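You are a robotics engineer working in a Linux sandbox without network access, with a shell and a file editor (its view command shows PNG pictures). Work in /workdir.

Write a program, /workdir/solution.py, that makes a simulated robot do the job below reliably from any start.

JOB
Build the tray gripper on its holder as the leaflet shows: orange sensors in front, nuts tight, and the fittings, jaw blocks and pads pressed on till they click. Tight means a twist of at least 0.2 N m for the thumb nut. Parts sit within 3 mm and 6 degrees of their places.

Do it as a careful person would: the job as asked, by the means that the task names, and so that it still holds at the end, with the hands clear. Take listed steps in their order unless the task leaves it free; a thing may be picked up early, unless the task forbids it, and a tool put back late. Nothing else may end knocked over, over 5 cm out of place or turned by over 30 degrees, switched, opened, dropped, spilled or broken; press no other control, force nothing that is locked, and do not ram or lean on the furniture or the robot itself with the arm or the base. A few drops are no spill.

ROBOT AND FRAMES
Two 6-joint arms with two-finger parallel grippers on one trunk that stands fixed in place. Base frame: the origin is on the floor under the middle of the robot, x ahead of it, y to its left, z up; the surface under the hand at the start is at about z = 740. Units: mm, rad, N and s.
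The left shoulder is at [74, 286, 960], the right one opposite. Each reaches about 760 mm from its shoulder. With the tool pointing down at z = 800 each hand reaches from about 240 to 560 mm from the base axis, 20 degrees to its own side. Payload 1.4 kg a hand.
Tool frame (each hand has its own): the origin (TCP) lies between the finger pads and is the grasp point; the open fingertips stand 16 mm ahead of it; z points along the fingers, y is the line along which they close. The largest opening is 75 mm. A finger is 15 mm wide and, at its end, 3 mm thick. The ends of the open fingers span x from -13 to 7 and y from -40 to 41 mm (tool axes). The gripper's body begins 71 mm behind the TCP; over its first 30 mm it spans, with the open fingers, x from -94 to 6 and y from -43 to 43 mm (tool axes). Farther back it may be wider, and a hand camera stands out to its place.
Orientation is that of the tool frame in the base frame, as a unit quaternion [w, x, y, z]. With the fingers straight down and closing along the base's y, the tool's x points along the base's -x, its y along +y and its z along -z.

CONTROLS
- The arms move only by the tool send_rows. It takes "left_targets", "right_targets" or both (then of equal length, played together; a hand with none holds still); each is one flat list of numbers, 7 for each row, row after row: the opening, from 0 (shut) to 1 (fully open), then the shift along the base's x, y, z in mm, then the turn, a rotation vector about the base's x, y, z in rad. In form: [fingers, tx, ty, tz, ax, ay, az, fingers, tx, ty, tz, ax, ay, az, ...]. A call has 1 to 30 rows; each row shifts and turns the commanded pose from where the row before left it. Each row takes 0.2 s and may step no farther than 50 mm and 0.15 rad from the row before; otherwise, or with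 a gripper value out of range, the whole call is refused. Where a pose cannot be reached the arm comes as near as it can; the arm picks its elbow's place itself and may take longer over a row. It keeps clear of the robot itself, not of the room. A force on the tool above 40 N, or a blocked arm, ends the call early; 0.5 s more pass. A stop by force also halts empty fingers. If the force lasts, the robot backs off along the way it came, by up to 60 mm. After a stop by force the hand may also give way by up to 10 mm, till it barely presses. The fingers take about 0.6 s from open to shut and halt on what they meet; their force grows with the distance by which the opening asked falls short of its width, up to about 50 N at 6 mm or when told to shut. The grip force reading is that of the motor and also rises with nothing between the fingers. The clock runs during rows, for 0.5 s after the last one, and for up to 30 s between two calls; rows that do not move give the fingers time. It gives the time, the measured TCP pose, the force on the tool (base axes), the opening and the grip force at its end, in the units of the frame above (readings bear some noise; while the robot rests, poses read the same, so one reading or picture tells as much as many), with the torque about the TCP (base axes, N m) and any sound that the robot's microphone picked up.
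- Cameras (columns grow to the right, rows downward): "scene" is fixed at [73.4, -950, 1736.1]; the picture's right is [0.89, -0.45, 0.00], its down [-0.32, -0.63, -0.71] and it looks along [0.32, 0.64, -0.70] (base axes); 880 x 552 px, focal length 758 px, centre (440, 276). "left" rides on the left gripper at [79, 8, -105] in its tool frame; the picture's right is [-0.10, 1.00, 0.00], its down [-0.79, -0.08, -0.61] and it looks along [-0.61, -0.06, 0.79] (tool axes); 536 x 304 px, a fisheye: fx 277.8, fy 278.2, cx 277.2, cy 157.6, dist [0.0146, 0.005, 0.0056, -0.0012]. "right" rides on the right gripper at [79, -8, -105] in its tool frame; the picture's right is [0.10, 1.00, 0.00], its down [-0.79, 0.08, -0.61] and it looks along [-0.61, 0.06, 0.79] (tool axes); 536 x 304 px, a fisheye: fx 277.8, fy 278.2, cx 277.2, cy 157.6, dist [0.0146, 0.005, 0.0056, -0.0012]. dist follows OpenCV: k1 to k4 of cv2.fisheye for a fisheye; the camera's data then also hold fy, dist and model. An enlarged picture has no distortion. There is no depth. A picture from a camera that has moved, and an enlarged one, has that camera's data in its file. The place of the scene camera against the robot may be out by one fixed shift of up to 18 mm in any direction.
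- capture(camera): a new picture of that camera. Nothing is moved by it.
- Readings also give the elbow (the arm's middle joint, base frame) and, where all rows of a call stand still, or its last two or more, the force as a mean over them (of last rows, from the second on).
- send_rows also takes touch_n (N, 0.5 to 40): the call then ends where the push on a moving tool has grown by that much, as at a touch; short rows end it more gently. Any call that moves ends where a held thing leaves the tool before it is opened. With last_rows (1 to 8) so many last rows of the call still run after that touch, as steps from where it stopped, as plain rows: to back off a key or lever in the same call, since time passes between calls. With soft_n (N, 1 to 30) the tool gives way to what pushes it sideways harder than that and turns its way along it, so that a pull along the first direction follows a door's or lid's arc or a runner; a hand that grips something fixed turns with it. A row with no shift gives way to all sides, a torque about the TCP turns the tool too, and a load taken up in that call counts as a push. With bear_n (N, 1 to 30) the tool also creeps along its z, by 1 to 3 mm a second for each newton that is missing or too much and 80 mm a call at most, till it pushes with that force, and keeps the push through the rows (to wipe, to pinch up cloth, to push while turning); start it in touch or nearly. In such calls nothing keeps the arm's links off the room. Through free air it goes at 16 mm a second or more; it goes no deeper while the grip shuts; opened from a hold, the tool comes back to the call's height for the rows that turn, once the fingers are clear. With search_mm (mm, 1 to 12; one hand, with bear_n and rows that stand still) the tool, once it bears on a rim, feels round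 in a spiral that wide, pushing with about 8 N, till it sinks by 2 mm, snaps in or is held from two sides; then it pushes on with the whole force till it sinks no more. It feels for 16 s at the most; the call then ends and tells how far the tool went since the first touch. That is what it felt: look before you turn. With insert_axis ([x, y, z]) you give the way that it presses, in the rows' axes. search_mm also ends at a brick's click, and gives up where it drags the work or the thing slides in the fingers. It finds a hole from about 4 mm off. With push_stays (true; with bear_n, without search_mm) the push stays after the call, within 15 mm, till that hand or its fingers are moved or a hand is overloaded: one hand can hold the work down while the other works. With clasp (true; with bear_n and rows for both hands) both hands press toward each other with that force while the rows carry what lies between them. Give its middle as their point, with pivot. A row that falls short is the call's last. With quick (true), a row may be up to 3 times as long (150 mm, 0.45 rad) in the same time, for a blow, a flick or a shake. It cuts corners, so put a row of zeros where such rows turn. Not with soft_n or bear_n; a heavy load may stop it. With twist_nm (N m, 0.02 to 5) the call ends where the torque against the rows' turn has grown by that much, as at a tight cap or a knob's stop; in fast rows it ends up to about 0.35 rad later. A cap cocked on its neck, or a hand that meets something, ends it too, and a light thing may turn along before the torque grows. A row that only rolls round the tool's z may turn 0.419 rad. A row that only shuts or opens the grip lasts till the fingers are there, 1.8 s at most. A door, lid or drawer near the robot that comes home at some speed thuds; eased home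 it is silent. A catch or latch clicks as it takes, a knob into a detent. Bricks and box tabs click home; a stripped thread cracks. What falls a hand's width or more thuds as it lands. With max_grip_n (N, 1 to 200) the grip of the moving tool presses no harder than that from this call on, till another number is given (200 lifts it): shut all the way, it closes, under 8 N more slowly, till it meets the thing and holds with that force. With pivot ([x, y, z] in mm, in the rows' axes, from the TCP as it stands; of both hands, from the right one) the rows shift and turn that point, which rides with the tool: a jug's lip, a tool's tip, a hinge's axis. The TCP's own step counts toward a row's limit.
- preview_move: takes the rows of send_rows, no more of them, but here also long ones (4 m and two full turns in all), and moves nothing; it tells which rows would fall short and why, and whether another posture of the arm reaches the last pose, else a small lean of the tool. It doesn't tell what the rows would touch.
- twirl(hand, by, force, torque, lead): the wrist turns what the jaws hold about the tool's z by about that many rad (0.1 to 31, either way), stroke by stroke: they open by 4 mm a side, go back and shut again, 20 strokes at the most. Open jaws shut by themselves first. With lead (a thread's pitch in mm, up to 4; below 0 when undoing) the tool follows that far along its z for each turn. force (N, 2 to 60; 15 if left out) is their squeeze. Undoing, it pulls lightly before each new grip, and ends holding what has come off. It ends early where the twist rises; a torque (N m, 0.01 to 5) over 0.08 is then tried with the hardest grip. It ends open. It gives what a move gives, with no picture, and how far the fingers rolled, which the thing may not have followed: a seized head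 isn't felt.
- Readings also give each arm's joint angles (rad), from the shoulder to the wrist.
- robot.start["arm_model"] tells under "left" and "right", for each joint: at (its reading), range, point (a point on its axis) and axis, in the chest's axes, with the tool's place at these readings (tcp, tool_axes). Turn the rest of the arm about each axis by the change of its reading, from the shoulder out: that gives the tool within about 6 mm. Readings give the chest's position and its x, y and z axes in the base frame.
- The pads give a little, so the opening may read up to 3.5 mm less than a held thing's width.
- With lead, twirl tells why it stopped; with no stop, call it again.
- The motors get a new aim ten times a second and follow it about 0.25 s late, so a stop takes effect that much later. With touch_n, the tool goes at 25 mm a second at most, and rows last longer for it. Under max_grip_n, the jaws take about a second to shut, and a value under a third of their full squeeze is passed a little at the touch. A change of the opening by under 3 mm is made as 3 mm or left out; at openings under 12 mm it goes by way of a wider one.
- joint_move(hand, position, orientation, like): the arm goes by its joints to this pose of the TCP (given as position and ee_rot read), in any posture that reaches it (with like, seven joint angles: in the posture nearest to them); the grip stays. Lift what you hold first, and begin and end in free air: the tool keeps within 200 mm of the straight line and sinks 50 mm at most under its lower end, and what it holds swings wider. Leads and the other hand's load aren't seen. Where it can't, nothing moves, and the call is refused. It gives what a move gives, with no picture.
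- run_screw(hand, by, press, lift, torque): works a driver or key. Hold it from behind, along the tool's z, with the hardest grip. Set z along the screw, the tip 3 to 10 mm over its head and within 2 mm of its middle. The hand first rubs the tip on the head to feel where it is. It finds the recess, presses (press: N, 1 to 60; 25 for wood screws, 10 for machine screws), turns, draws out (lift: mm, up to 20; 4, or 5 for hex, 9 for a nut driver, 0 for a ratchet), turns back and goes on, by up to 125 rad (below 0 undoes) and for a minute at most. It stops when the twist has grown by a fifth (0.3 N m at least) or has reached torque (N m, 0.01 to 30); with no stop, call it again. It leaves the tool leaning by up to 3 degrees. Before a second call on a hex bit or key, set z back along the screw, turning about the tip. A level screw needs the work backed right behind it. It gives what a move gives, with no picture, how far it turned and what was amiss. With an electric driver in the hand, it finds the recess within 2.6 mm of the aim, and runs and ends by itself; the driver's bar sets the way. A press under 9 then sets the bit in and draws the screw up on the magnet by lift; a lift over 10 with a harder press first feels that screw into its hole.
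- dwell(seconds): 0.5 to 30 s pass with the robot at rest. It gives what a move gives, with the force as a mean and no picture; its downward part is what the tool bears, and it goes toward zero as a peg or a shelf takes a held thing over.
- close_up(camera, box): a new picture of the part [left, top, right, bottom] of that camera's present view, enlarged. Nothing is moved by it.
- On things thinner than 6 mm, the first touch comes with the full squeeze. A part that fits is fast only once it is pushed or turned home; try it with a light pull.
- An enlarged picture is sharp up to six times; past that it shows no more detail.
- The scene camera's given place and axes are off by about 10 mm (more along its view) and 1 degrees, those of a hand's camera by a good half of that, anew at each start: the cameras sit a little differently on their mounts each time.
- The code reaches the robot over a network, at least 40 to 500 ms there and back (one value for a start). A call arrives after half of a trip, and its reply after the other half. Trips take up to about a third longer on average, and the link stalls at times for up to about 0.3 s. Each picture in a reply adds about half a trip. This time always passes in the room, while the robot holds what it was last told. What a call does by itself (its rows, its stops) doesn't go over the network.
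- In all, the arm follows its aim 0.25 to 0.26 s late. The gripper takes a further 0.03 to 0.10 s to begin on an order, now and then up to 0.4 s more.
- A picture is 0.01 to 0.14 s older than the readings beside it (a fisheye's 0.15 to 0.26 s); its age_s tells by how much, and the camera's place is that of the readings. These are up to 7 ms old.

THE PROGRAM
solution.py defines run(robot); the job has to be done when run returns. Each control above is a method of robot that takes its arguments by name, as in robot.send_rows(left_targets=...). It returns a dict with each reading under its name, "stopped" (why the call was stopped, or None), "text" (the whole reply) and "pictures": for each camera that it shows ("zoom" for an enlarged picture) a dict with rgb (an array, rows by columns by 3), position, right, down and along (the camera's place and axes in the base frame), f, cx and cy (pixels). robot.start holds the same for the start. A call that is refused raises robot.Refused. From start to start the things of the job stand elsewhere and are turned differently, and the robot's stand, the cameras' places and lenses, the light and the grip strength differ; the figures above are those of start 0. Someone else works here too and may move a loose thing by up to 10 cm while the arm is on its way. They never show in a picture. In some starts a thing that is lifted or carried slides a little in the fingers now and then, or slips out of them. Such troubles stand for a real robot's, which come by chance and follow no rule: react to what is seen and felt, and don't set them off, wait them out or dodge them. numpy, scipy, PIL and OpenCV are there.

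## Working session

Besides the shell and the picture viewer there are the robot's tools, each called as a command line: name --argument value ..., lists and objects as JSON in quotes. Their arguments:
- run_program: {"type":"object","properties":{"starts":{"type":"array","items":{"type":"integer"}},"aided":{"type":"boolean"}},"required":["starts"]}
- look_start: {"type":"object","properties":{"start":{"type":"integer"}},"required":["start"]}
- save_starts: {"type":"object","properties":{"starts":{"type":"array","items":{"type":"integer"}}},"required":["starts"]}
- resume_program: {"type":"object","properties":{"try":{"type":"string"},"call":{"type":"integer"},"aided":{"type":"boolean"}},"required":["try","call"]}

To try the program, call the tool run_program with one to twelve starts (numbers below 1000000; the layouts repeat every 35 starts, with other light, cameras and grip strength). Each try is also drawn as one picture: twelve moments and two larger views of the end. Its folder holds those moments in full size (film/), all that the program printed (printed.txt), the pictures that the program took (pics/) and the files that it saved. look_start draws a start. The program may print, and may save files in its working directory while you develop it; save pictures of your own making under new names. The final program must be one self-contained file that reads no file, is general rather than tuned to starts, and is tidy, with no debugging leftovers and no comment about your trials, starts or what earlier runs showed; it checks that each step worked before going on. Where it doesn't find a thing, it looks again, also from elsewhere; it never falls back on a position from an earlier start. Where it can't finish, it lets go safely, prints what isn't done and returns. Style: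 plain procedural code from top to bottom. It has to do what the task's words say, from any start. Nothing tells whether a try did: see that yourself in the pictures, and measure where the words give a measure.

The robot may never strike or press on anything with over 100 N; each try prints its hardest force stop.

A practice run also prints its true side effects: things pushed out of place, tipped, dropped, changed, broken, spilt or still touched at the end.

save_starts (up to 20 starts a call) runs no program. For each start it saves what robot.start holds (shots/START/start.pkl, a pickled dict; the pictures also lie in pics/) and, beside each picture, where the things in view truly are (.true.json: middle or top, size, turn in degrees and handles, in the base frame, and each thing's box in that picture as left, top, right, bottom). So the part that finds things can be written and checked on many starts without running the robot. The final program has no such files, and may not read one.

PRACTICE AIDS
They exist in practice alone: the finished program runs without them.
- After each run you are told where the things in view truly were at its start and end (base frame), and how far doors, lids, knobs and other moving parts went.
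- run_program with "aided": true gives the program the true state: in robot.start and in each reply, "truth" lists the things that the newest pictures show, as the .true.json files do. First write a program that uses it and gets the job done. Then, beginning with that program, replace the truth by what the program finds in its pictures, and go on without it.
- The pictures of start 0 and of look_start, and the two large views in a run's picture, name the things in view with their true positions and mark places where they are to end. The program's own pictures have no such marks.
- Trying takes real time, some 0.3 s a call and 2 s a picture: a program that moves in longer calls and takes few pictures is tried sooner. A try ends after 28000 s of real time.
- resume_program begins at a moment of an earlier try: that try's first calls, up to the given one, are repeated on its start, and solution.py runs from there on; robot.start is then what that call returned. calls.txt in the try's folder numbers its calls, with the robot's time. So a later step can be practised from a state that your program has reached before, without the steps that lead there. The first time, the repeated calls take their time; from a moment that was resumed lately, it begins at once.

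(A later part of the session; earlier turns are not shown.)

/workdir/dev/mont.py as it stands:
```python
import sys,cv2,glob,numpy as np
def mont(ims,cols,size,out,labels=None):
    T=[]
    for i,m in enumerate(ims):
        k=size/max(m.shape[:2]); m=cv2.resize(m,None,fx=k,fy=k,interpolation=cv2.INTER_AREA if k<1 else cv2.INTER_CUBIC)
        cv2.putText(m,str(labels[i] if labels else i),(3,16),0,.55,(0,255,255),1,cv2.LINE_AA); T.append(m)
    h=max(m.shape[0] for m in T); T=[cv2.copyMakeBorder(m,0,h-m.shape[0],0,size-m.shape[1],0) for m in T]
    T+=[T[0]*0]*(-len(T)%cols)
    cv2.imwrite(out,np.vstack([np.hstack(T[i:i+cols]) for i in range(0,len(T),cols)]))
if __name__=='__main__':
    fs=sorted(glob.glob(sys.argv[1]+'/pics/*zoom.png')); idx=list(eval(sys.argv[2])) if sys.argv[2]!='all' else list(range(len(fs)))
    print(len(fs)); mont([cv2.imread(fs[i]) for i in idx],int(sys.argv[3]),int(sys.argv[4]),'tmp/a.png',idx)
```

```bash
cd /workdir; cat src/80_work.py
```

```text
# ---------------------------------------------------------------------------------- taking and leaving parts

def still_there(pic, thing):
    """Takes in a close look at a part that is about to be gripped; looks for it anew if it is not as thought."""
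    doubts = [play(thing, (4, 4, 1), 4)] if thing["on"] is None else [play(thing, 1, 1.5)]
    if observe(pic, thing, doubts + [play(thing, 3, 10)] * (thing["last"] is not None), edges=.5 if thing["on"] else max(.6 - 2 * world["lenience"], .5)):
        return True
    thing["misses"] += 1
    if thing["on"] is None or thing["misses"] > 2:
        before = pose(thing)
        forget(thing)
        recognise(pic, [thing["kind"]])
        if not thing["known"]:
            find_fallen(pic, thing, [before])
    return False


def hold(arm, thing, leg):
    """Takes in that the fingers have shut on a part, which centres it and squares it to their faces."""
    attach(thing, arm, leg["spin"])
    A = adjoint(leg["grip"])
    loosen(thing, A @ spread(np.zeros(3), (.25, 2, .25), (2.5, .6, 2.5)) @ A.T)
    B = adjoint(inverse(leg["grip"]))
    correct_relation(thing, arm, inverse(leg["grip"]), B.T @ np.diag([0, .15 ** -2, 0, (.3 * DEG) ** -2, 0, (.3 * DEG) ** -2]) @ B)
    arm.update(holds=thing, width=leg["width"], slack=min(leg["slack"], 1))
    loosen(thing, play(thing, 8 * length(leg["skew"]), length(leg["skew"]) / 2 / DEG))


def back_off(arm):
    glide(arm, pose(arm) @ shift(-BACK_OFF * Z), rest=2)


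def take(thing, leg):
    """Grips a part as planned and lifts it free. Tells whether the hand holds it."""
    arm, opening = leg["arm"], opening_for(leg["width"], leg["skew"])
    planned = pose(thing) @ leg["spin"] @ leg["grip"]
    if not travel(arm, planned @ shift(-BACK_OFF * Z), opening):
        return False
    pic = look_at(arm, np.vstack([corners_of(thing), pose(arm)[:3, 3]]), [thing])
    if not still_there(pic, thing) or thing["on"] is None and turn_over(pic, thing):
        return False
    tool = pose(thing) @ leg["spin"] @ leg["grip"]
    if length(tool[:3, 3] - planned[:3, 3]) > 2.5:
        if not np.isfinite(tool_costs(arm["name"], tool[None], opening, way_out_of(thing), bodies(but=[thing]), leg["slack"] + .5)[0]):
            return False
        glide(arm, tool @ shift(-.8 * BACK_OFF * Z))
    if (glide(arm, tool @ shift(-2 * Z), 10)["stopped"]
            or not still_there(look_at(arm, np.vstack([corners_of(thing), pose(arm)[:3, 3]]), [thing]), thing)):
        back_off(arm)
        return False
    creep(arm, pose(thing) @ leg["spin"] @ leg["grip"], .8)
    if corners_of(thing)[:, 2].max() < TABLE + 9:
        push(arm, -5 * Z, 3, 1.5)
    way_out = way_out_of(thing)
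    set_jaws(arm, 0)
    if not -4.5 < arm["gap"] - leg["width"] < 1.5 + 25 * length(leg["skew"]):
        set_jaws(arm, opening)
        back_off(arm)
        return False
    hold(arm, thing, leg)
    glide(arm, shift(way_out) @ pose(arm), 10, rest=0)
    return arm["holds"] is thing and check_load(arm, pose(arm)[:3, 3], arm)


def let_go(arm, on=None):
    """Opens the fingers, and backs off the part that they held."""
    thing, arm["holds"] = arm["holds"], None
    attach(thing, on)
    set_jaws(arm, opening_for(arm["width"]))
    back_off(arm)


def nudge(thing):
    """Pushes a part that cannot be gripped to a better place, where it then has to be found. Tells whether there is a way to try."""
    choice, before = plan_nudge(thing, 1) or plan_nudge(thing, 2), middle(thing)
    if choice is None:
        return False
    arm, tool, way, place = choice
    if travel(arm, shift(15 * Z) @ tool, 0) and still_there(look_at(arm, np.vstack([corners_of(thing), pose(arm)[:3, 3]]), [thing]), thing):
        tool = shift(middle(thing) - before) @ tool
        creep(arm, shift(4 * Z) @ tool, 1.)
        if corners_of(thing)[:, 2].max() < TABLE + 15 and push(arm, -14 * Z, 3, 2):
            send(arm, [shift(3 * Z) @ arm["read"]])
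        else:
            creep(arm, tool, 1.)
        push(arm, way, 14, 5)
        glide(arm, shift(15 * Z - 4 * unit(way)) @ pose(arm))
        forget(thing)
        thing["last"] = place
    return True


def tool_for(arm, T):
    """The tool frames that bring the held part to T."""
    return T @ inverse(relation(arm["holds"], arm)[0])


def leaving_costs(arm, places, way_out):
    """What it costs to leave the held part, as it now sits in the fingers, at these frames."""
    return tool_costs(arm["name"], tool_for(arm, places), opening_for(arm["width"]), way_out, bodies(but=[arm["holds"]]), arm["slack"] + 1)


def slips(arm):
    """The covariances of a short slide of the held part between the fingers, and of a long one downward."""
    A, down = adjoint(inverse(relation(arm["holds"], arm)[0])), np.r_[pose(arm)[2, :3] * [1, 0, 1], 0, 0, 0]
    short = spread(np.zeros(3), (2.5, .1, 2.5), (.3, 6, .3))
    return [A @ covariance @ A.T for covariance in (short, 2 * short + 100 * np.outer(down, down))]


def check_load(arm, points, viewer, trusted=False):
    """Lets an arm's camera look at the held part and at these points near it. Tells whether the part showed."""
    thing, eye = arm["holds"], pose(viewer["camera"])[:3, 3]
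    if thing is None or viewer is not arm and hidden(eye, corners_of(thing), bodies([thing]) + [(hand_shape(arm["gap"]), pose(arm))]).mean() > .8:
        return False
    pic = look_at(viewer, np.vstack([corners_of(thing), corners_of(thing) - 10 * Z, points]), least=70 if viewer is arm else 45)
    loosen(thing, slips(arm)[0] / 150)
    return observe(pic, thing, [] if trusted else slips(arm))


def set_down(arm, target):
    """Sets the held part down on the table at that frame. Tells whether it did."""
    thing = arm["holds"]
    if not (travel(arm, tool_for(arm, shift(30 * Z) @ target)) or arm["holds"] and travel(arm, tool_for(arm, shift(20 * Z) @ target))):
        return False
    check_load(arm, target[:3, 3], arm)
    if arm["holds"] is None or not np.isfinite(leaving_costs(arm, target[None], 20 * Z)[0]):
        return False
    glide(arm, tool_for(arm, shift(4 * Z) @ target), 10, rest=0)
    if arm["holds"]:
        push(arm, -9 * Z, 4, 2.5)
    if arm["holds"] is None:
        return False
    let_go(arm)
    put(thing, None, resting(thing["kind"], target, *middle(thing)[:2]), np.eye(6))
    put(thing, None, pose(thing), play(thing, (2, 2, .3), (.3, .3, 2)))
    return True


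def put_away(arm):
    """Sets the held part down wherever it can; if need be in any attitude, and from a little above. Tells whether the hand is empty."""
    thing = arm["holds"]
    kind, spots = thing["kind"], free_spots(thing)
    ways = LAYOVERS[kind] + [(rest, 12) for rest in KINDS[kind]["rests"]]
    ways += [(about(Y, tilt * DEG) @ relation(thing, arm)[0], 20) for tilt in (175, 155)]
    places = np.array([resting(kind, about(Z, yaw * DEG) @ rest, *spot) for rest, _ in ways for spot in spots for yaw in range(0, 360, 30)])
    spins = spins_of(kind)[::2 if KINDS[kind]["sides"] > 2 else 1]
    prices = np.repeat([price for _, price in ways], len(places) // len(ways) * len(spins)) + 0.
    places = (places[:, None] @ spins).reshape(-1, 4, 4)
    for height in (0, 0, 0, 6, 6, 14):
        costs = leaving_costs(arm, shift(height * Z) @ places, 30 * Z) + prices
        best = costs.argmin()
        if np.isfinite(costs[best]) and set_down(arm, shift(height * Z) @ places[best]) or arm["holds"] is None:
            break
        prices += 4 * (length(places[:, :2, 3] - places[best, :2, 3]) < 60)
    return arm["holds"] is None


# ---------------------------------------------------------------------------------- putting parts in

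def mouth_of(step):
    """Points round the place at which a part enters its seat."""
    return apply(seat_of(step), np.array([[-12, -12, 0], [12, 12, 0]]) + KINDS[step["kind"]]["travel"] * Z)


def look_at_mouth(arm, step):
    """Lets an arm's camera look at the part that it holds and at its seat. Tells whether the part showed.
    A plate is loose in its slot, so it may have tilted since it was last seen."""
    if step["under"] != "plate":
        return check_load(arm, mouth_of(step), arm)
    loosen(step["on"], spread(np.zeros(3), 0, (1, 0, 0)))
    return check_load(arm, np.vstack([mouth_of(step), apply(seat_of(step), [[-32, 0, -35], [32, 0, -35]])]), arm)


def height_over(step, thing):
    """How far a part still has to go into its seat."""
    return (inverse(seat_of(step)) @ pose(thing))[2, 3]


def off_axis(step, thing):
    return length((inverse(seat_of(step)) @ pose(thing))[:2, 3])


def clicked(step):
    return step["kind"] in CLICKING and world["clicks"] > step["clicks"]


def bring(arm, step):
    """Takes the held part to its seat and looks at both from two sides. Gives the spin that it is to go in with, or None."""
    spins = spins_of(step["kind"], True)
    for _ in range(2):
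        if arm["holds"] is None:
            return None
        turned = angle_between(pose(arm["holds"]), seat_of(step) @ spins)
        costs = leaving_costs(arm, seat_of(step) @ spins, way_to(step)) + .3 * turned
        if not np.isfinite(costs.min()):
            return None
        place = seat_of(step) @ spins[costs.argmin()]
        beyond = next((b for b in (26, 19) if np.isfinite(leaving_costs(arm, place[None], way_to(step, b))[0])), 12)
        if not travel(arm, tool_for(arm, shift(way_to(step, beyond)) @ place)):
            return None
        seen = look_at_mouth(arm, step)
        if ((check_load(arm, mouth_of(step), other_arm(arm), seen) or seen)
                and np.isfinite(leaving_costs(arm, (seat_of(step) @ spins[costs.argmin()])[None], way_to(step))[0])):
            return spins[costs.argmin()]
    return None


def aim(arm, step, spin):
    """Sets the held part close before the mouth of its seat, and takes its bearings there."""
    thing, depth = arm["holds"], KINDS[step["kind"]]["travel"]
    if height_over(step, thing) < depth + 14 or miss(arm, tool_for(arm, seat_of(step) @ shift(height_over(step, thing) * Z) @ spin))[0] > 4:
        glide(arm, tool_for(arm, shift(way_to(step, 10)) @ seat_of(step) @ spin))
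    if arm["holds"]:
        glide(arm, tool_for(arm, shift(way_to(step, 3.5)) @ seat_of(step) @ spin))
        look_at_mouth(arm, step)


def push_in(arm, step, force):
    """Pushes the held part along its seat's axis. Gives how far it still has to go."""
    thing = arm["holds"]
    if thing is None:
        return np.inf
    push(arm, -seat_of(step)[:3, 2] * (height_over(step, thing) + 4 + 1.2 * force), force, 3 if force < 10 else 4.5)
    shake(arm, 0, force / 20)
    return height_over(step, thing)


def lean_in(arm, step, force, ahead=0., wiggle=0.):
    """Presses the held part along its seat's axis. Gives how far it still has to go."""
    if arm["holds"]:
        lean(arm, -force * seat_of(step)[:3, 2], pose(arm["holds"])[:3, 3], ahead, wiggle)
    return height_over(step, arm["holds"]) if arm["holds"] else np.inf


def find_mouth(arm, step, spin):
    """Tries the held part at the mouth of its seat and then round it, with a new look each time. Tells whether it went in."""
    depth, around = KINDS[step["kind"]]["travel"], about(Z, np.r_[0, 2, 4, 1, 3, 5] * np.pi / 3)[:, :3, 0]
    for aside in [0 * X, 0 * X, *(around * ((2.4, 1.2, 0) if step["kind"] == "pad" else 1.7))]:
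        if arm["holds"] and height_over(step, arm["holds"]) < depth + 1.5:
            glide(arm, shift(way_to(step, 3.5 - height_over(step, arm["holds"]))) @ pose(arm))
            look_at_mouth(arm, step)
        if arm["holds"] is None:
            return False
        creep(arm, tool_for(arm, seat_of(step) @ shift(aside + (depth + 2) * Z) @ spin), .6, relation(arm["holds"], arm)[0][:3, 3])
        if lean_in(arm, step, 6, 4, 4) < depth - 3.2:
            return True
    return False


def slide_in(arm, step):
    """Slides the held part into its seat as far as it goes lightly, and eases it where it sticks. Tells whether it got there."""
    deep_enough, stalls = KINDS[step["kind"]].get("resists", 0) + 1.8, 0
    height = push_in(arm, step, 6)
    while arm["holds"] and height > deep_enough and stalls < 3 and not clicked(step):
        if stalls == 1:
            send(arm, rest=2, bear_n=9, search_mm=8, insert_axis=(-seat_of(step)[:3, 2]).tolist())
        else:
            lean_in(arm, step, 10 + 2 * stalls, wiggle=3)
        before, height = height, push_in(arm, step, 6)
        stalls += height > before - 2
    return arm["holds"] is not None and (height <= deep_enough and off_axis(step, arm["holds"]) < 8 or clicked(step))


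def look_at_seat(arm, thing, step, views=0, edges=.5):
    """Looks at a part that is on its seat; if need be also with the other camera, and from more places. Tells whether it showed."""
    doubts = [spread(np.zeros(3), (.8, .8, high), 3) for high in (4, KINDS[step["kind"]]["travel"] / 2)]
    doubts, been = [without_spin(step["kind"], doubt) for doubt in doubts], [pose(arm["camera"])[:3, 3]]
    for i in range(2 + views):
        viewer = (arm, other_arm(arm))[i] if i < 2 else go_and_see(corners_of(thing), been, [thing])
        if viewer and observe(look_at(viewer, corners_of(thing), [thing], 70 if i == 0 else 45), thing, doubts[:1 + (i > 1)], edges=edges):
            return height_over(step, thing) > -3
    return False


def find_on_seat(arm, thing, step, spin=np.eye(4), edges=.5):
    """Looks how a part that was let go sits on its seat, and forgets its place if it is not there. Tells whether it is."""
    depth = np.clip(height_over(step, thing), 0, KINDS[step["kind"]].get("thread", 0))
    sigma = spread(np.zeros(3), (.25, .25, .5), KINDS[step["kind"]].get("play", (1, 1, .6)))
    put(thing, step["on"], step["seat"] @ shift(depth * Z) @ spin, without_spin(step["kind"], sigma))
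    if not (look_at_seat(arm, thing, step, 3, edges) or clicked(step)):
        forget(thing)
    elif step["kind"] != "nut":
        attach(thing, step["on"], inverse(spin))
    return thing["known"]


def nut_strokes(thing, step):
    """The best arm to turn a nut with, and the tool's frames in the seat's from the start to the end of a stroke."""
    grips, costs = grips_of("nut"), station_costs(thing, seat_of(step), 8 * Z, True)
    totals = np.cumsum([np.roll(costs, k, axis=-1) for k in range(14)], axis=0)
    counts = np.arange(14)[:, None, None, None]
    costs = totals / (counts + 1) + grips["costs"][:, None] + 50 / (counts + 1e-3)
    count, hand, grip, first = np.unravel_index(costs[2:].argmin(), costs[2:].shape)
    if not np.isfinite(costs[2:].min()):
        return None, None
    angles = (first - np.linspace(0, count + 2, 2 * count + 5)) * 15 * DEG
    return world[HANDS[hand]], about(Z, angles) @ grips["frames"][grip]


def nut_readings(arm, step, tools, height):
    return [reading_for(arm, seat_of(step) @ shift(height * Z) @ T) for T in tools]


def run_down(arm, step, tools, height, press):
    """Turns a nut down by quick strokes, by up to two turns and not all the way."""
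    gain = (len(tools) - 1) * 7.5 / 360 * PITCH
    tools = tools[np.linspace(0, len(tools) - 1, (len(tools) + 1) // 3 + 1).round().astype(int)]
    for _ in range(int(np.clip(height - .4, gain, 2.2 * PITCH) / gain + 1e-6)):
        turning = [arm["read"]] + nut_readings(arm, step, tools[1:], height - press)
        height -= gain
        back = nut_readings(arm, step, tools[-2::-1], height)
        if send(arm, turning + turning[-1:] * 2 + back, shut=range(len(turning) + 1), quick=True)["stopped"]:
            set_jaws(arm, 75 * arm["opening"])
            break


def twist_home(arm, step, tools, height):
    """Turns a nut on by slow strokes. Tells whether it resisted twice in a row."""
    opening, stops = arm["opening"] * 75, 0
    for _ in range(int(100 / len(tools)) + 2):
        set_jaws(arm, 0)
        stopped = send(arm, nut_readings(arm, step, tools[1::1], height), twist_nm=.3 + .1 * (stops > 0))["stopped"]
        stops = stops + 1 if stopped and "torque" in stopped else 0
        set_jaws(arm, opening)
        here = np.argmin([miss(arm, seat_of(step) @ T)[1] for T in tools])
        height = max(height - here * 7.5 / 360 * PITCH, 0)
        send(arm, nut_readings(arm, step, [*tools[here:0:-2], tools[0]], height), quick=True)
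        if stops == 2:
            return True
    return False


def tighten(thing, step):
    """Screws down a nut that is on its stud. Tells whether it is tight."""
    arm, tools = nut_strokes(thing, step)
    if arm is None or not travel(arm, seat_of(step) @ shift(height_over(step, thing) * Z) @ tools[0] @ shift(-BACK_OFF * Z), 39):
        return False
    before, tight = np.inf, False
    for _ in range(10):
        loosen(thing, spread(np.zeros(3), (.1, .1, 1), (.2, .2, 15)))
        if not look_at_seat(arm, thing, step):
            break
        height = height_over(step, thing)
        if tight and height < .7:
            back_off(arm)
            return True
        creep(arm, seat_of(step) @ shift(height * Z) @ tools[0], 1.5)
        if height > 1:
            run_down(arm, step, tools, height, 2 * (height > 4 and not .3 < before - height < 4))
        tight, before = height <= 1 and twist_home(arm, step, tools, height), height
    back_off(arm)
    return False


def press_on_top(thing, step, forces):
    """Presses on a part that is on its seat with the shut fingertips, ever harder till it clicks."""
    axis, top = seat_of(step)[:3, 2], SHAPES[step["kind"]]["high"][2]
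    tools = fingertip_frames((top + 4) * Z)
    costs = np.array([tool_costs(hand, pose(thing) @ tools, 0., 12 * axis, bodies(but=[thing]), 1) + 6 * (1 + tools[:, 2, 2]) for hand in HANDS])
    hand, best = np.unravel_index(costs.argmin(), costs.shape)
    arm = world[HANDS[hand]]
    if not np.isfinite(costs.min()) or not travel(arm, shift(12 * axis) @ pose(thing) @ tools[best], 0):
        return
    observe(look_at(arm, corners_of(thing), [thing]), thing)
    creep(arm, pose(thing) @ tools[best], 1.)
    push(arm, -(height_over(step, thing) + 12) * axis, 5)
    for force in forces:
        if not clicked(step):
            lean(arm, -force * axis, apply(pose(thing), top * Z))
    glide(arm, shift(25 * axis) @ pose(thing) @ tools[best], rest=2)
    find_on_seat(arm, thing, step)


def straighten(arm, step):
    """Sets a plate upright in its slot, by the pad that the hand has pressed onto it."""
    pad, plate, upright = arm["holds"], step["on"], pose(things("holder")[0]) @ step["place"]
    foot, tall = pose(plate)[:3, 3], step["seat"][2, 3]
    tilt = about(upright[:3, 0], (inverse(upright) @ pose(pad))[1, 3] / tall)
    creep(arm, shift(foot) @ tilt @ shift(-foot) @ pose(arm), .6)
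    loosen(plate, spread(np.zeros(3), 0, (3, 0, 0)))
    if arm["holds"]:
        aside = relation(pad, plate)[0][:3, 3] * Y
        correct_relation(pad, plate, shift(-aside) @ relation(pad, plate)[0], np.diag([0, 10., 0, 0, 0, 0]))


def install(arm, step):
    """Puts the held part into its seat and lets go. Tells whether it is there."""
    thing, tip, step["clicks"] = arm["holds"], relation(arm["holds"], arm)[0][:3, 3], world["clicks"]
    for _ in range(3):
        spin = bring(arm, step) if arm["holds"] else None
        if spin is None:
            break
        aim(arm, step, spin)
        find_mouth(arm, step, spin)
        if slide_in(arm, step):
            for force in PRESSES if step["kind"] in CLICKING else ():
                if not clicked(step):
                    lean_in(arm, step, force)
            if arm["holds"] and step["kind"] == "pad":
                straighten(arm, step)
            if arm["holds"]:
                let_go(arm, step["on"])
                return find_on_seat(arm, thing, step, spin)
        if arm["holds"]:
            glide(arm, shift(way_to(step, 14 - height_over(step, thing))) @ pose(arm), 8)
    if arm["holds"] or length(apply(pose(arm), tip) - mouth_of(step).mean(0)) > 20 + KINDS[step["kind"]]["travel"]:
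        return False
    set_jaws(arm, opening_for(arm["width"]))
    back_off(arm)
    put(thing, step["on"], step["seat"] @ shift(KINDS[step["kind"]].get("thread", 0) * Z), np.eye(6))
    return find_on_seat(arm, thing, step, edges=.65)


def make_fast(thing, step):
    """Tightens a nut, or presses on a part that is not yet home. Tells whether all is well with the part."""
    if step["kind"] == "nut":
        return tighten(thing, step) or thing["known"] and tighten(thing, step)
    for tries in range(3):
        if clicked(step) if step["kind"] in CLICKING else thing["known"] and height_over(step, thing) < 2.1:
            return True
        if tries < 2 and thing["known"] and height_over(step, thing) < KINDS[step["kind"]]["travel"] - 2:
            press_on_top(thing, step, PRESSES[1:] if step["kind"] in CLICKING else PRESSES[:1])
    return False
```

```bash
cd /workdir; cat dev/off.py; echo ------; cat dev/tl.py; echo -----; grep -n "layout" -A22 dev/tp.py | head -60; echo ----; cat dev/hook.py
```

```text
# offline: load the state saved at a picture.  from off import *; pic,rgb=load('007_start0',14)
import sys,glob,pickle,os,time
sys.path.insert(0,'/workdir/dev')
import sol
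from sol import *
from mont import mont
np.set_printoptions(precision=2,suppress=True,linewidth=200)
def desc(T): return f"{T[:3,3].round(1)} yaw{np.arctan2(T[1,0],T[0,0])/DEG:.1f} tilt{np.arccos(np.clip(T[2,2],-1,1))/DEG:.1f}"
def load(run,n):
    run=glob.glob('/workdir/runs/'+run+'*')[0]
    w,h,data,png=pickle.load(open(run+'/st/%03d.pkl'%n,'rb'));world.clear();world.update(w,grips={});data['rgb']=cv2.imdecode(png,1);world['truth']=data.get('truth');world.setdefault('lenience',0.);world.setdefault('unseen',np.ones(len(TABLE_GRID)));[(t.setdefault('last',None),t.setdefault('misses',0)) for t in world['things']];world.setdefault('green',np.ones(len(TABLE_GRID)))
    return read_picture(world[h],data),data['rgb']
def overlay(pic,rgb,k=1,extra=(),only=None,gain=1.25):
    im=cv2.resize(cv2.convertScaleAbs(np.asarray(rgb)[...,::-1].copy(),alpha=gain),None,fx=k,fy=k,interpolation=cv2.INTER_CUBIC)
    L=[(pic['hand'] if t['kind']=='hand' else SHAPES[t['kind']],relation(t,pic['arm']['camera'])[0],bodies(but=[t]),(0,0,255) if t.get('seen')==world['pictures'] else (0,255,255)) for t in (things()+[pic['arm']] if only is None else only)]
    for body,C,bl,col in L+[(b,C,[],(255,0,255)) for b,C in extra]:
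        p,d,_=in_view(pic,body,C,bl)
        for a in project(pic,apply(C,p)): cv2.circle(im,tuple(int(v) for v in ((a+.5)*k-.5)*16),14+4*k,col,-1,cv2.LINE_AA,4)
    return im
def fd(f): return None if not f else f"n{f['count']} e{f['edges']:.2f} c{f['colours']:.2f} s{f['surprise']:.1f} "+(f"pin{f['pinned']} m{f['merit']:.2f}" if 'merit' in f else '')
def show(ims,cols,size,labels=None): mont(ims,cols,size,'/workdir/tmp/a.png',labels)
def topview(mark=None,tools=(),c=None,r=260,k=1.2):
    c=(middle(mark) if c is None else c)[:2];n=int(2*r*k);im=np.full((n,n,3),(120,150,110),np.uint8);px=lambda p:np.c_[(c[1]-p[:,1]+r)*k,(c[0]-p[:,0]+r)*k].astype(np.int32)
    S=[(apply(pose(t),s),t is mark) for t in things() for s in SHAPES[t['kind']]['solids']]
    for p,m in sorted(S,key=lambda s:s[0][:,2].max()):
        h=cv2.convexHull(px(p));v=int(min(255,60+(p[:,2].max()-TABLE)*1.6));cv2.fillConvexPoly(im,h,(0,0,255) if m else (v,v,v));cv2.polylines(im,[h],True,(0,0,0))
    for T,g in tools:
        for s in hand_shape(g)['solids']: cv2.polylines(im,[cv2.convexHull(px(apply(T,s)))],True,(255,0,0))
    for h in HANDS: cv2.circle(im,tuple(int(v) for v in px(BASE[h][None])[0]),int(490*k),(0,255,255))
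    return im
------
# planner on the true layouts: python3 tl.py "[starts]" seed [path] [all]; seed>0: loose parts keep their places but get random yaws and are shifted up to 60 mm
from tp import *
import tp,json
NAMES={'adapter plate':'adapter','gripper head':'head','dowel pin':'dowel','finger plate':'plate','lock pin':'pin','tray sensor':'sensor','rubber buffer':'buffer','thumb nut':'nut','air fitting':'fitting','jaw block':'jaw','finger pad':'pad'}
def truth(s):
    T={}
    for c in('scene','left','right'):
        for t in json.load(open(f'/workdir/shots/{s}/pics/000_{c}.true.json'))['things']: T[(NAMES[t['name']],tuple(t['centre']))]=t
    return T
def layout(s,seed):
    w=pickle.load(open('/workdir/surv/3.pkl','rb'));world.clear();world.update(w,grips={},lenience=0.,steps=[]);T=truth(s);rnd=np.random.default_rng(seed*100+s)
    for h in HANDS: world['x'][world[h]['at']]=ARM_MEAN
    first=np.array(min(c for k,c in T if k=='sensor'));H=things('holder')[0];move=shift(np.r_[first[:2]+(130,304),TABLE])@inverse(pose(H))
    for t in world['things']:
        t.setdefault('last',None);t.setdefault('misses',0)
        if t['kind'] in FIXTURES: put(t,None,resting(t['kind'],move@pose(t),*(move@pose(t))[:2,3]),np.eye(6)*1e-6)
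        elif t['on'] is None: t['known']=False
    world['green']=1.*(TABLE_GRID[:,0]>pose(H)[0,3]-225)
    for (k,c),d in T.items():
        t=next((t for t in world['things'] if t['kind']==k and not t['known']),None)
        if t is None: continue
        R=about(Z,(d['yaw']+90)*DEG)@(about(X,np.pi/2) if d['tilt']>60 else np.eye(4))
        if k=='jaw' or k=='pad': R=about(Z,np.pi*0)@R
        put(t,None,resting(k,R,*c[:2]),np.eye(6)*1e-6)
    for t in world['things']:
        if t['kind'] in FIXTURES or t['on'] is not None or (seed==0 and t['known']): continue
        k=t['kind'];U0=pose(t) if t['known'] else pose(things(k)[0]);m=apply(U0,SHAPES[k]['middle']);far=60 if t['known'] else 130
        for _ in range(300):
            a=rnd.uniform(0,6.3);p=m+rnd.uniform(0,far)*np.r_[np.cos(a),np.sin(a),0];U=resting(k,about(Z,rnd.uniform(0,6.3))@U0,*p[:2])
            pts=apply(U,np.vstack([SHAPES[k]['edges'][:,:3],SHAPES[k]['patches'][:,:3]]))
            if pose(H)[0,3]-200<p[0]<725 and min(length((p-BASE[h])[:2]) for h in HANDS)<665 and min(distance_to(b,apply(inverse(F),pts)).min() for b,F in bodies([t]))>20: put(t,None,U,np.eye(6)*1e-6);break
    for h in HANDS: world[h]['read']=skeleton(h,PARKED[h])[0]
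tp.layout=layout
if __name__=='__main__':
    if sys.argv[1]=='far':
        for s in range(20):
            o=[]
            for (k,c),d in truth(s).items():
                r=min((length((np.array(c)-BASE[h])[:2]),h) for h in HANDS);v=(np.array(c)-BASE[r[1]])[:2]
                if r[0]>570 and k not in('plate','pin'): o.append(f"{k} r{r[0]:.0f} a{(d['yaw']+(90 if k in('jaw','pad') else 0)-np.degrees(np.arctan2(v[1],v[0]))+90)%180-90:.0f}{' side' if d['tilt']>60 else ''}")
            print(s,len(truth(s)),np.array(min(c for k,c in truth(s) if k=='sensor'))[:2]+(130,304),o)
    else:
        for s in eval(sys.argv[1]): go(s,int(sys.argv[2]))
-----
4:def layout(s,seed):
5-    w=pickle.load(open(f'/workdir/surv/{s}.pkl','rb'));world.clear();world.update(w,grips={},odds=np.ones(len(TABLE_GRID)));rnd=np.random.default_rng(seed*100+s);world.update(lenience=0.,green=1.*(TABLE_GRID[:,0]>pose(things('holder')[0])[0,3]-225))
6-    for t in world['things']:
7-        t.setdefault('last',None);t.setdefault('misses',0)
8-        if t['kind'] in FIXTURES or t['on'] is not None or (seed==0 and t['known']): continue
9-        k=t['kind'];T=pose(t) if t['known'] else pose(things(k)[0]);m=apply(T,SHAPES[k]['middle'])
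10-        for _ in range(200):
11-            a=rnd.uniform(0,6.3);p=m+rnd.uniform(30,100)*np.r_[np.cos(a),np.sin(a),0];U=resting(k,about(Z,rnd.uniform(0,6.3))@T,*p[:2])
12-            pts=apply(U,np.vstack([SHAPES[k]['edges'][:,:3],SHAPES[k]['patches'][:,:3]]))
13-            if 230<p[0]<700 and min(length((p-BASE[h])[:2]) for h in HANDS)<660 and min(distance_to(b,apply(inverse(F),pts)).min() for b,F in bodies([t]))>20: put(t,None,U,np.eye(6)*1e-6);break
14-    for h in HANDS: world[h]['read']=skeleton(h,PARKED[h])[0]
15-def tdesc(T): return f"t{np.degrees(np.arccos(np.clip(-T[2,2],-1,1)))*(1 if T[2,0]<=0.01 else -1):.0f}s{np.degrees(np.arcsin(np.clip(abs(T[2,1]),0,1))):.0f}"
16-def go(s,seed):
17:    layout(s,seed);t0=time.time();H=things('holder')[0];out=[];legs=0
18-    for kind,seat,_ in STEPS:
19-        step={'kind':kind,'on':H,'seat':seat};goal=seat_of(step);txt='';odd=False
20-        for n in range(8):
21-            t1=time.time();c=next_leg(step,0)
22-            if c is None:
23-                import tq
24-                t=[t for t in things(kind) if not t['done']][0];odd=True;r=tq.nudge_test(t)
25-                if r: txt+=r;continue
26-                txt+=f' NONE {desc(pose(t))}';break
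27-            t,p=c;legs+=1;arm=p['arm'];A=pose(t)@p['spin']@p['grip'];B=p['target']@p['grip']
28-            txt+=f" {arm['name'][0]}[{p['cost']:.0f} w{p['width']:.0f} {tdesc(A)}>{tdesc(B)}"+(f" sl{p['slack']} sk{p['skew'][0]/DEG:.0f},{p['skew'][1]/DEG:.0f} {time.time()-t1:.0f}s" if p['slack'] else '')+']';odd|=p['slack']>0 or n>1
29-            if 'path' in sys.argv:
30-                t1=time.time()
31-                if find_path(arm,A@shift(-BACK_OFF*Z),opening_for(p['width'],p['skew'])) is None: txt+='NOPATH1';odd=True
32-                arm['read']=reading_for(arm,shift(way_out_of(t))@A);put(t,arm,inverse(p['grip']),np.eye(6)*1e-6);arm['holds']=t
33-                if find_path(arm,shift(way_to(step) if p['final'] else 30*Z)@B,p['width']) is None: txt+='NOPATH2';odd=True
34-                arm['holds']=None;arm['read']=reading_for(arm,B@shift(-BACK_OFF*Z));put(t,None,p['target'],np.eye(6)*1e-6)
35-                if find_path(arm,pose(arm)*0+skeleton(arm['name'],PARKED[arm['name']])[0],opening_for(p['width'])) is None: txt+='NOPATH3';odd=True
36-                arm['read']=skeleton(arm['name'],PARKED[arm['name']])[0]
37-                if time.time()-t1>6: txt+=f'slow{time.time()-t1:.0f}';odd=True
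38-            put(t,None,p['target'],np.eye(6)*1e-6)
39-            if p['final']: break
----
# ---- dev hook
import os,pickle,time,json,traceback,sys
NAMES={'adapter plate':'adapter','gripper head':'head','dowel pin':'dowel','finger plate':'plate','lock pin':'pin','tray sensor':'sensor','rubber buffer':'buffer','thumb nut':'nut','air fitting':'fitting','jaw block':'jaw','finger pad':'pad'}
np.set_printoptions(precision=2,suppress=True,linewidth=200)
D=dict(calls=0,t0=time.time(),pic=None,key=None,truth={},clock=0,depth=0,n=0)
_log=open('log.txt','w',buffering=1)
def L(*a): print(f"{time.time()-D['t0']:6.1f} c{D['calls']}"+' '*(1+D['depth']),*a,file=_log)
def _key(r): return 'k%.1f_%d_%d'%(r['clock'],sum(r['left_position'])*10,sum(r['right_position'])*10)
def _nearest(r):
    import glob
    fs=sorted(glob.glob('/workdir/snaps/k*.pkl'),key=os.path.getmtime)[::-1];best=None
    for f in fs:
        c,a,b=map(float,os.path.basename(f)[1:-4].split('_'))
        if abs(a-sum(r['left_position'])*10)<60 and abs(b-sum(r['right_position'])*10)<60:
            w=pickle.load(open(f,'rb'));d=sum(length(w[h]['read'][:3,3]-r[h+'_position']) for h in HANDS)+abs(c-r['clock'])/100
            if best is None or d<best[0]: best=(d,f,w)
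    L('RESUME',best[:2]);return best[2]
def overlay(pic,rgb):
    im=cv2.convertScaleAbs(np.asarray(rgb)[...,::-1].copy(),alpha=1.25)
    for t in things()+[pic['arm']]:
        body=pic['hand'] if t['kind']=='hand' else SHAPES[t['kind']]
        C=relation(t,pic['arm']['camera'])[0]
        if not inside(pic,project(pic,apply(C,body['edges'][::3,:3]))).any(): continue
        p,d,_=in_view(pic,body,C,bodies(but=[t]))
        col=(0,0,255) if t.get('seen')==pic['no'] else (0,255,255)
        for a in project(pic,apply(C,p)): cv2.circle(im,tuple(int(v) for v in a*16),14,col,-1,cv2.LINE_AA,4)
    return im
def flush():
    if D['pic'] is not None:
        pic,rgb,n=D['pic'];D['pic']=None;os.makedirs('ov',exist_ok=True)
        cv2.imwrite('ov/%03d.jpg'%n,overlay(pic,rgb),[1,88])
def desc(T): return f"{T[:3,3].round(1)} yaw{np.arctan2(T[1,0],T[0,0])/DEG:.1f} tilt{np.arccos(np.clip(T[2,2],-1,1))/DEG:.1f}"
class Rob:
    def __init__(s,r): s.r=r;s.start=r.start;s.Refused=r.Refused
    def __getattr__(s,name):
        def f(**k):
            flush();r=D['via'](s.r,name,k) if 'via' in D else getattr(s.r,name)(**k);D['calls']+=1
            if 'pictures' in r and r['pictures']: D['shown']=r.get('truth')
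            for t in r.get('truth') or []: D['truth'].setdefault(NAMES.get(t['name'],t['name']),{})[tuple(t.get('centre',()))]=t
            D['last']=r
            if 'clock' in r:
                D['key']=_key(r);D['keycall']=D['calls'];D['clock']=r['clock']
                h=k.get('hand') or ('left' if 'left_targets' in k else 'right');rows=np.reshape(k.get(h+'_targets',np.zeros(7)),(-1,7))
                opt={a:(np.round(b,2).tolist() if isinstance(b,list) else b) for a,b in k.items() if 'targets' not in a}
                known=('left','right','clock','chest','stopped','text','pictures','truth')
                extra={a:b for a,b in r.items() if not a.startswith(known)}
                L(name[:5],h[0],f"n{len(rows)} o{rows[0,0]*75:.0f}",rows[:,1:4].sum(0).round(1),opt or '','->',f"t{r['clock']:.1f}",r[h+'_position'],'F',r[h+'_force'],'T',r[h+'_torque'],'gap',r[h+'_finger_gap'],r[h+'_gripper_force'],(r['stopped'] or '').replace('; the commanded pose is now the measured one',' [reset]').replace("the force on the tool changed by as much as was asked; the commanded pose now lies on the row's line, as far along as the tool got",'TOUCH').replace('stopped in ','').replace(' (right hand)','').replace(' (left hand)',''),extra or '')
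                tx=[l for l in r['text'].split('\n') if l.strip() and not l.startswith(('left','right','clock','chest','stopped'))]
                tx+=[l for l in r['text'].split('\n') if 'since the first' in l and l not in tx]
                if tx: L('   TEXT',' | '.join(tx)[:700])
            elif 'heard' in r['text']: L('   TEXT',r['text'][:300])
            return r
        return f
_rp=read_picture
def read_picture(arm,data):
    flush();pic=_rp(arm,data);D['n']+=1;D['pic']=(pic,data['rgb'],D['n']);pic['no']=world['pictures'];L('PIC',D['n'],arm['name'][0],'fish' if 'dist' in pic else 'zoom f%.0f'%pic['f'][0])
    if os.path.exists('/workdir/dev/KEEP'):
        os.makedirs('st',exist_ok=True);pickle.dump((_state(),arm['name'],{**{k:v for k,v in data.items() if k!='rgb'},'truth':D.get('shown')},cv2.imencode('.png',np.asarray(data['rgb']))[1]),open('st/%03d.pkl'%D['n'],'wb'))
    return pic
_tf=try_fit
def try_fit(pic,thing,*extra):
    f=_tf(pic,thing,*extra)
    if f:
        C=relation(thing,pic['arm']['camera'])[0];m=SHAPES[thing['kind']]['middle'];d=pose(pic['arm']['camera'])[:3,:3]@(apply(f['C'],m)-apply(C,m))
        L('   fit',thing['kind'],('wide' if extra[0]==thing['at'] else 'wobble') if extra else '',f"n{f['count']} e{f['edges']:.2f} c{f['colours']:.2f} s{f['surprise']:.1f} r{f['reach']:.0f}",d.round(1),f"{length(turn_vector(C[:3,:3].T@f['C'][:3,:3]))/DEG:.1f}deg")
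    return f
def _state():
    w={k:v for k,v in world.items() if k not in('robot','grips')};w['P']=w['P'].copy();return w
def _short(a):
    if isinstance(a,dict): return a.get('name') or a.get('kind') or ('leg' if 'grip' in a else 'pic')
    if isinstance(a,np.ndarray): return desc(a) if a.shape==(4,4) else a.round(2) if a.size<7 else 'arr'
    return round(a,2) if isinstance(a,float) else a if isinstance(a,(int,str,bool,type(None),np.bool_)) else type(a).__name__
def trace(name,snap=False,after=None):
    g=globals()
    if name not in g: return
    f=g[name]
    def w(*a,**k):
        if snap and D['key']:
            os.makedirs('/workdir/snaps',exist_ok=True);pickle.dump(_state(),open(f"/workdir/snaps/{D['key']}.pkl",'wb'));L('SNAP call',D['keycall'])
        L('>',name,*[_short(x) for x in a]);D['depth']+=1
        try: r=f(*a,**k)
        finally: D['depth']-=1
        L('<',name,_short(r),after(r,*a) if after else '');return r
    g[name]=w
trace('settle',after=lambda r,p,t,f:f"{desc(pose(t))} mid {middle(t).round(1)} n{f['count']} e{f['edges']:.2f} c{f['colours']:.2f} sc{f['scale']:.2f}")
for _n in('survey','travel','take','set_down','install','tighten','twist_home','put_away','slide_in','find_mouth','bring','press_on_top','check_load','go_and_see','make_fast','nudge','straighten','inspect_for'): trace(_n)
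trace('find_fallen',after=lambda r,p,t,s:f"{desc(pose(t))} mid {middle(t).round(1)} on {t['on'] and t['on']['kind']}" if r else '')
trace('push_in',after=lambda r,arm,step,f:desc(inverse(seat_of(step))@pose(arm['holds'])) if arm['holds'] else '')
trace('lean_in',after=lambda r,arm,step,*f:desc(inverse(seat_of(step))@pose(arm['holds'])) if arm['holds'] else '')
trace('find_on_seat',after=lambda r,arm,t,step,*a:desc(inverse(seat_of(step))@pose(t)))
trace('forget')
trace('look_at_seat',after=lambda r,arm,t,step,*d:desc(inverse(seat_of(step))@pose(t)))
trace('fit_part',True)
def tdesc(T): return f"t{np.degrees(np.arccos(np.clip(-T[2,2],-1,1)))*(1 if T[2,0]<=0.01 else -1):.0f}s{np.degrees(np.arcsin(np.clip(abs(T[2,1]),0,1))):.0f}"
def _leg(t,r): return f"{middle(t).round()} cost{r['cost']:.1f} {r['arm']['name']} w{r['width']} sl{r['slack']} sk{r['skew'][0]/DEG:.0f},{r['skew'][1]/DEG:.0f} {tdesc(pose(t)@r['spin']@r['grip'])}>{tdesc(r['target']@r['grip'])} "+('final' if r['final'] else desc(r['target']))
trace('next_leg',after=lambda r,*a:_leg(*r) if r else '')
def report():
    for t in things():
        tr=D['truth'].get(t['kind']);m=middle(t)
        if tr:
            c=min(tr,key=lambda c:length(m-c));L('TRUTH',t['kind'],desc(pose(t)),'err',(m-c).round(1),'true',c,tr[c].get('yaw'),tr[c].get('tilt'))
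        else: L('EST',t['kind'],desc(pose(t)))
    L('missing',missing());print('missing',missing())
def main(): build();finish()
def run(robot):
    rob=Rob(robot)
    try:
        if robot.start.get('clock',0)>0:
            world.clear();world.update(_nearest(robot.start),robot=rob,grips={});note(robot.start);D['key']=_key(robot.start);D['keycall']=0
        else: begin(rob)
        main()
    except Exception: L(traceback.format_exc());print(traceback.format_exc()[-900:])
    flush();report();print('real %.0f s, clock %.0f, calls %d, pics %d'%(time.time()-D['t0'],D['clock'],D['calls'],D['n']))
```

```bash
cd /workdir; cat dev/tq.py | head -60; cat dev/t7.py; cat dev/t6.py; cat dev/sm.py; cat dev/lg.sh; cat dev/e3.py; cat dev/e1.py
```

```text
# plans for the dropped states: python3 tq.py "glob" [part of] ; writes /tmp/tq_*.txt
import sys
from drop import *
def get(f):
    w,step,t,T=pickle.load(open(f,'rb'));g=world.get('grips',{});world.clear();world.update(w,grips=g)
    for o in things(t['kind']): o['done']=o is not t
    return step,t,T
def tilt(T): return np.degrees(np.arccos(np.clip(T[2,2],-1,1)))
def nudge_test(t):
    t0=time.time();r=plan_nudge(t,1) or plan_nudge(t,2)
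    if not r: return
    arm,tool,way,place=r;y0=desc(pose(t));path=find_path(arm,tool@shift(-BACK_OFF*Z),0.);m0=middle(t);m,d=model(t,shift(.2*Z)@pose(t),hand_shape(0.1));x,y,z,w=Rotation.from_matrix(tool[:3,:3]).as_quat();d.mocap_quat[0]=w,x,y,z;n=int(length(way)/25*1000)
    for i in range(n): d.mocap_pos[0]=(tool[:3,3]+way*i/n)/1e3;mujoco.mj_step(m,d)
    d.mocap_pos[0,2]+=.5;put(t,None,rest(m,d),np.eye(6)*1e-6)
    return f" NUDGE({arm['name'][0]} {tdesc(tool)} {way[:2].round()}->{(middle(t)-m0).round()} pred{(place-m0).round()} {y0.split('yaw')[1]}>{desc(pose(t)).split('yaw')[1]} {time.time()-t0:.0f}s{' NOPATH' if path is None else ''})"
def one(f):
    step,t,T=get(f);kind=t['kind'];H=pose(things('holder')[0]);m=middle(t)
    txt=f"{os.path.basename(f)[:-4]} @{(m-H[:3,3]).round().astype(int)} tilt{tilt(pose(t)):.0f} rolled{length((m-apply(T,SHAPES[kind]['middle']))[:2]):.0f}"
    if m[2]<TABLE: return txt+' FLOOR'
    t0=time.time()
    for n in range(6):
        c=next_leg(step,0)
        if c is None:
            if 'nudge_test' in globals() and (r:=nudge_test(t)): txt+=r;continue
            return txt+' NONE'
        t,p=c;arm=p['arm'];A=pose(t)@p['spin']@p['grip'];B=p['target']@p['grip']
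        txt+=f" {arm['name'][0]}[{p['cost']:.0f} w{p['width']:.0f} {tdesc(A)}>{tdesc(B)}"+(f" sl{p['slack']} sk{p['skew'][0]/DEG:.0f},{p['skew'][1]/DEG:.0f}" if p['slack'] else '')+']'
        if find_path(arm,A@shift(-BACK_OFF*Z),opening_for(p['width'],p['skew'])) is None: txt+=' NOPATH'
        if p['final']: return txt+f' {time.time()-t0:.0f}s'
        put(t,None,settle_at(t,p['target']),np.eye(6)*1e-6)
    return txt+' LONG'
if __name__=='__main__':
    import multiprocessing as mp,collections
    fs=sorted(glob.glob('/workdir/falls/'+sys.argv[1]+'.pkl'))
    if sys.argv[1]=='hard': fs=['/workdir/falls/'+n+'.pkl' for n in open('/tmp/hard.txt').read().split()]
    with mp.Pool(2) as p: out=p.map(one,fs,2)
    open('/tmp/tq.txt','w').write('\n'.join(out)+'\n')
    for k in KINDS:
        o=[l for l in out if l.startswith(k)]
        if o: print(k,len(o),{w:sum(w in l for l in o) for w in('FLOOR','NONE','LONG','NOPATH','sl2','sk-','sk1','sk3','sk4','NUDGE') if any(w in l for l in o)},'rolled',np.percentile([int(l.split('rolled')[1].split()[0]) for l in o],[50,90]))
# history of the arm error estimates: python3 t7.py RUN step
from off import *
run=glob.glob('/workdir/runs/'+sys.argv[1]+'*')[0];last=None
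for f in sorted(glob.glob(run+'/st/*.pkl')):
    w=pickle.load(open(f,'rb'))[0];world.clear();world.update(w)
    v=np.r_[world['x'][world['left']['at']][:6],world['x'][world['right']['at']][:6]]/DEG
    H=things('holder');h=pose(H[0])[:2,3] if H else np.zeros(2)
    if last is None or np.abs(v-last).max()>float(sys.argv[2]): print(f[-7:-4],v.round(1),h.round(0));last=v
print('end',v.round(1),h.round(0))
# why is the stand not recognised: python3 t6.py RUN n...
from off import *
import sol
ims=[];labs=[]
for a in sys.argv[1:]:
    run,n=a.split(':');pic,rgb=load(run,int(n));observe_fingers(pic);take_bearings(pic)
    t=next(t for t in world['things'] if t['kind']=='stand')
    for p in world['things']:
        if p['kind'] in('stand','plate'): p['known']=False
    free=open_pixels(pic);ex=[];colour=pic['colours'][0][...,LIGHT]>0
    for p,ar in blobs(pic,colour&(free>1))[:4]:
        if not 1500<ar: continue
        T,share=guess(pic,'stand',KINDS['stand']['rests'][0],p,ar,free);print(a,'area',round(ar),'share',round(share,2),desc(T))
        if share>.6:
            for yaw in(0,90):
                c=T[:3,3];f=try_place(pic,t,shift(c)@about(Z,yaw*DEG)@shift(-c)@T,2+.06*FILLED['stand']['radius']);print('    ',fd(f),f and (f['pinned'],convincing(f)))
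                if f and f['edges']>.55: ex.append((FILLED['stand'],f['C']))
    im=overlay(pic,rgb,3,ex);c=(project(pic,apply(ex[0][1],[0,0,50]))*3).astype(int) if ex else (800,450);x,y=np.clip(c[0]-300,0,1000),np.clip(c[1]-300,0,312);ims.append(im[y:y+600,x:x+600]);labs.append(a)
show(ims,3,600,labs)
# one line per step: python3 dev/sm.py RUN... 
import sys,glob,re
for run in sys.argv[1:]:
  for d in sorted(glob.glob('/workdir/runs/'+run+'*')):
    print('==',d.split('/')[-1]);out='';t0=0;pic=0;bad=False;kind=''
    for l in open(d+'/log.txt'):
        w=l.split()
        if len(w)<4 or not w[1].startswith('c'):
            if 'Error' in l: out+=' !!'+l.strip()
            continue
        if 'DROPPED' in l: out+=' ***DROP';continue
        if w[2]=='PIC': pic=w[3]
        if 'heard' in l and w[2].startswith('send'): out+=' <'+re.search(r"'heard': '([^']*)",l).group(1)+'>'
        if 'heard' in l and w[2]=='TEXT' and 'heard: snap' not in l: out+=' <T '+l.split('heard')[1][:25].strip()+'>'
        if 'search_mm' in l: out+=' FEEL'
        if w[2].startswith('send') and re.search(r'row \d+:|stopped',l) and 'TOUCH' not in l and 'search_mm' not in l and 'twist_nm' not in l: out+=' STOP('+w[1]+' '+l.split('gap')[1][10:70].strip()+')'
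        if w[2]=='>':
            if w[3]=='fit_part': kind=w[4];t0=float(w[0]);out=f'{w[4]} {w[1]} p{pic}:'
            if w[3] in('forget','put_away','press_on_top','go_and_see','nudge'): out+=' '+w[3].upper()+('('+w[4]+' '+w[1]+')' if w[3]=='forget' else '')
        if w[2]=='<':
            f,r=w[3],w[4] if len(w)>4 else ''
            if f=='next_leg': out+=' NONE' if r=='None' else ' ['+re.sub(r'.*cost(\S+) (\w)\w* w\S+ sl(\S+) sk(\S+) (\S+) (final)?.*',lambda m:f"{m[2]} {m[5]}{' sl'+m[3] if m[3]!='0' else ''}{' sk'+m[4] if m[4] not in('0','-0') else ''}{'' if m[6] else ' LAY'}",l.strip())+']'
            elif f=='lean_in': out+=' L'+r[:4]
            elif f=='push_in': out+=' p'+r[:4]
            elif f=='find_on_seat': out+=' @'+re.sub(r'\s+',' ',l.split(r,1)[1].strip()).replace('[ ','[').replace(' yaw',' y').replace(' tilt',' t')+('' if r=='True' else ' NOTSEEN')
            elif f=='settle' and kind: out+=' FOUND'
            elif f=='find_fallen': out+=' FALLEN' if r=='True' else ' -'
            elif f=='survey': print('survey',w[0],'p',pic,out);out=''
            elif f=='fit_part': print(out,'' if r=='True' else 'FAILED',f'{float(w[0])-t0:.0f}s');out=''
            elif r in('False','None') and f not in('forget','settle','press_on_top','fit_part','inspect_for','straighten'): out+=f' !{f}({w[1]})'
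        if w[2]=='missing': print(out,l.split(None,2)[2].strip(),w[0]+'s')
#!/bin/bash
# dev/lg.sh RUN [from-call to-call]  : compact log
f=$(ls -d /workdir/runs/$1*|head -1)/log.txt
awk -v a=${2:-0} -v b=${3:-99999} '{c=substr($2,2)+0; if(c>=a&&c<=b)print}' $f | grep -v -E "TRUTH|EST |travel True|> travel|> plan|> settle" | sed 's/ \+/ /g; s/\[ /[/g' | cut -c1-${W:-240}
# drop test: every part is let fall once on its way
RND=np.random.default_rng(int(time.time()*1000)%100000)
DROP=globals().get('DROP',KINDS)
def _via(r,name,k):
    if name=='send_rows' and D.get('drop') is not None:
        key=[a for a in k if 'targets' in a][0];arm=world[key.split('_')[0]];rows=np.reshape(k[key],(-1,7)).copy()
        if arm['holds']:
            way=np.cumsum(length(rows[:,1:4]))
            if way[-1]<D['drop']: D['drop']-=way[-1]
            else:
                i=int(np.argmax(way>=D['drop']));D['drop']=None;rows=rows[:i+3];rows[i+1 if i+1<len(rows) else i:,0]=min((arm['width']+5)/75,1)
                r.send_rows(**{key:rows.ravel().tolist()});D['calls']+=1
                out=r.send_rows(**{key:[0.]*7});out['stopped']='DROPPED';return out
    return getattr(r,name)(**k)
D['via']=_via
_hold=hold
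def hold(arm,thing,leg):
    _hold(arm,thing,leg)
    if D.pop('arm',None):
        far=length(leg['target'][:3,3]-pose(thing)[:3,3])+30
        while (d:=RND.exponential(170)+10)>far: pass
        D['drop']=d;L('WILL DROP after',round(d),'of',round(far))
_seek=seek
def seek(kinds,views): _seek(kinds,min(views,globals().get('VIEWS',4)))
_tk=take
def take(*a):
    D['tries']+=1
    if D['tries']>globals().get('TRIES',7): raise StopIteration
    return _tk(*a)
def tighten(thing,step): return True
_fp=fit_part
def fit_part(step):
    k=step['kind'];D.update(arm=k in DROP,drop=None,kind=k,extra=0,tries=0)
    try: ok=_fp(step)
    except StopIteration: ok=False
    D['kind']=None
    for h in HANDS:
        if world[h]['holds']: put_away(world[h])
    if not ok:
        bad=[t for t in world['things'] if t['kind']==k and not t['done']];bad=min(bad,key=lambda t:(t['known'],-t.get('seen',0)))
        bad['done']=True
        if not bad['known']: world['things']=[t for t in world['things'] if t is not bad]
    print(k,'ok' if ok else 'FAILED');return ok
def main():
    survey()
    for step in world['steps']:
        below=[s for s in world['steps'] if s['kind']==step['under']]
        under=min(below,key=lambda s:length(s['place'][:3,3]-step['place'][:3,3]),default=None)
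        if step['kind'] in globals().get('SKIP',()) or under and under['part'] is None: continue
        step['on']=under['part'] if under else things('holder')[0];step['seat']=inverse(under['place'])@step['place'] if under else step['place']
        if not fit_part(step) and step['kind'] in('adapter','head'): break
    finish()
SKIP=('dowel','nut','fitting','buffer')
def main():
    world['steps']=[s for s in world['steps'] if s['kind'] not in SKIP]
    build()
_fp=fit_part
def fit_part(step):
    D['tries']=0
    return _fp(step)
_tk=take
def take(*a):
    D['tries']+=1
    if D['tries']>5: raise Exception('too many tries')
    return _tk(*a)
```

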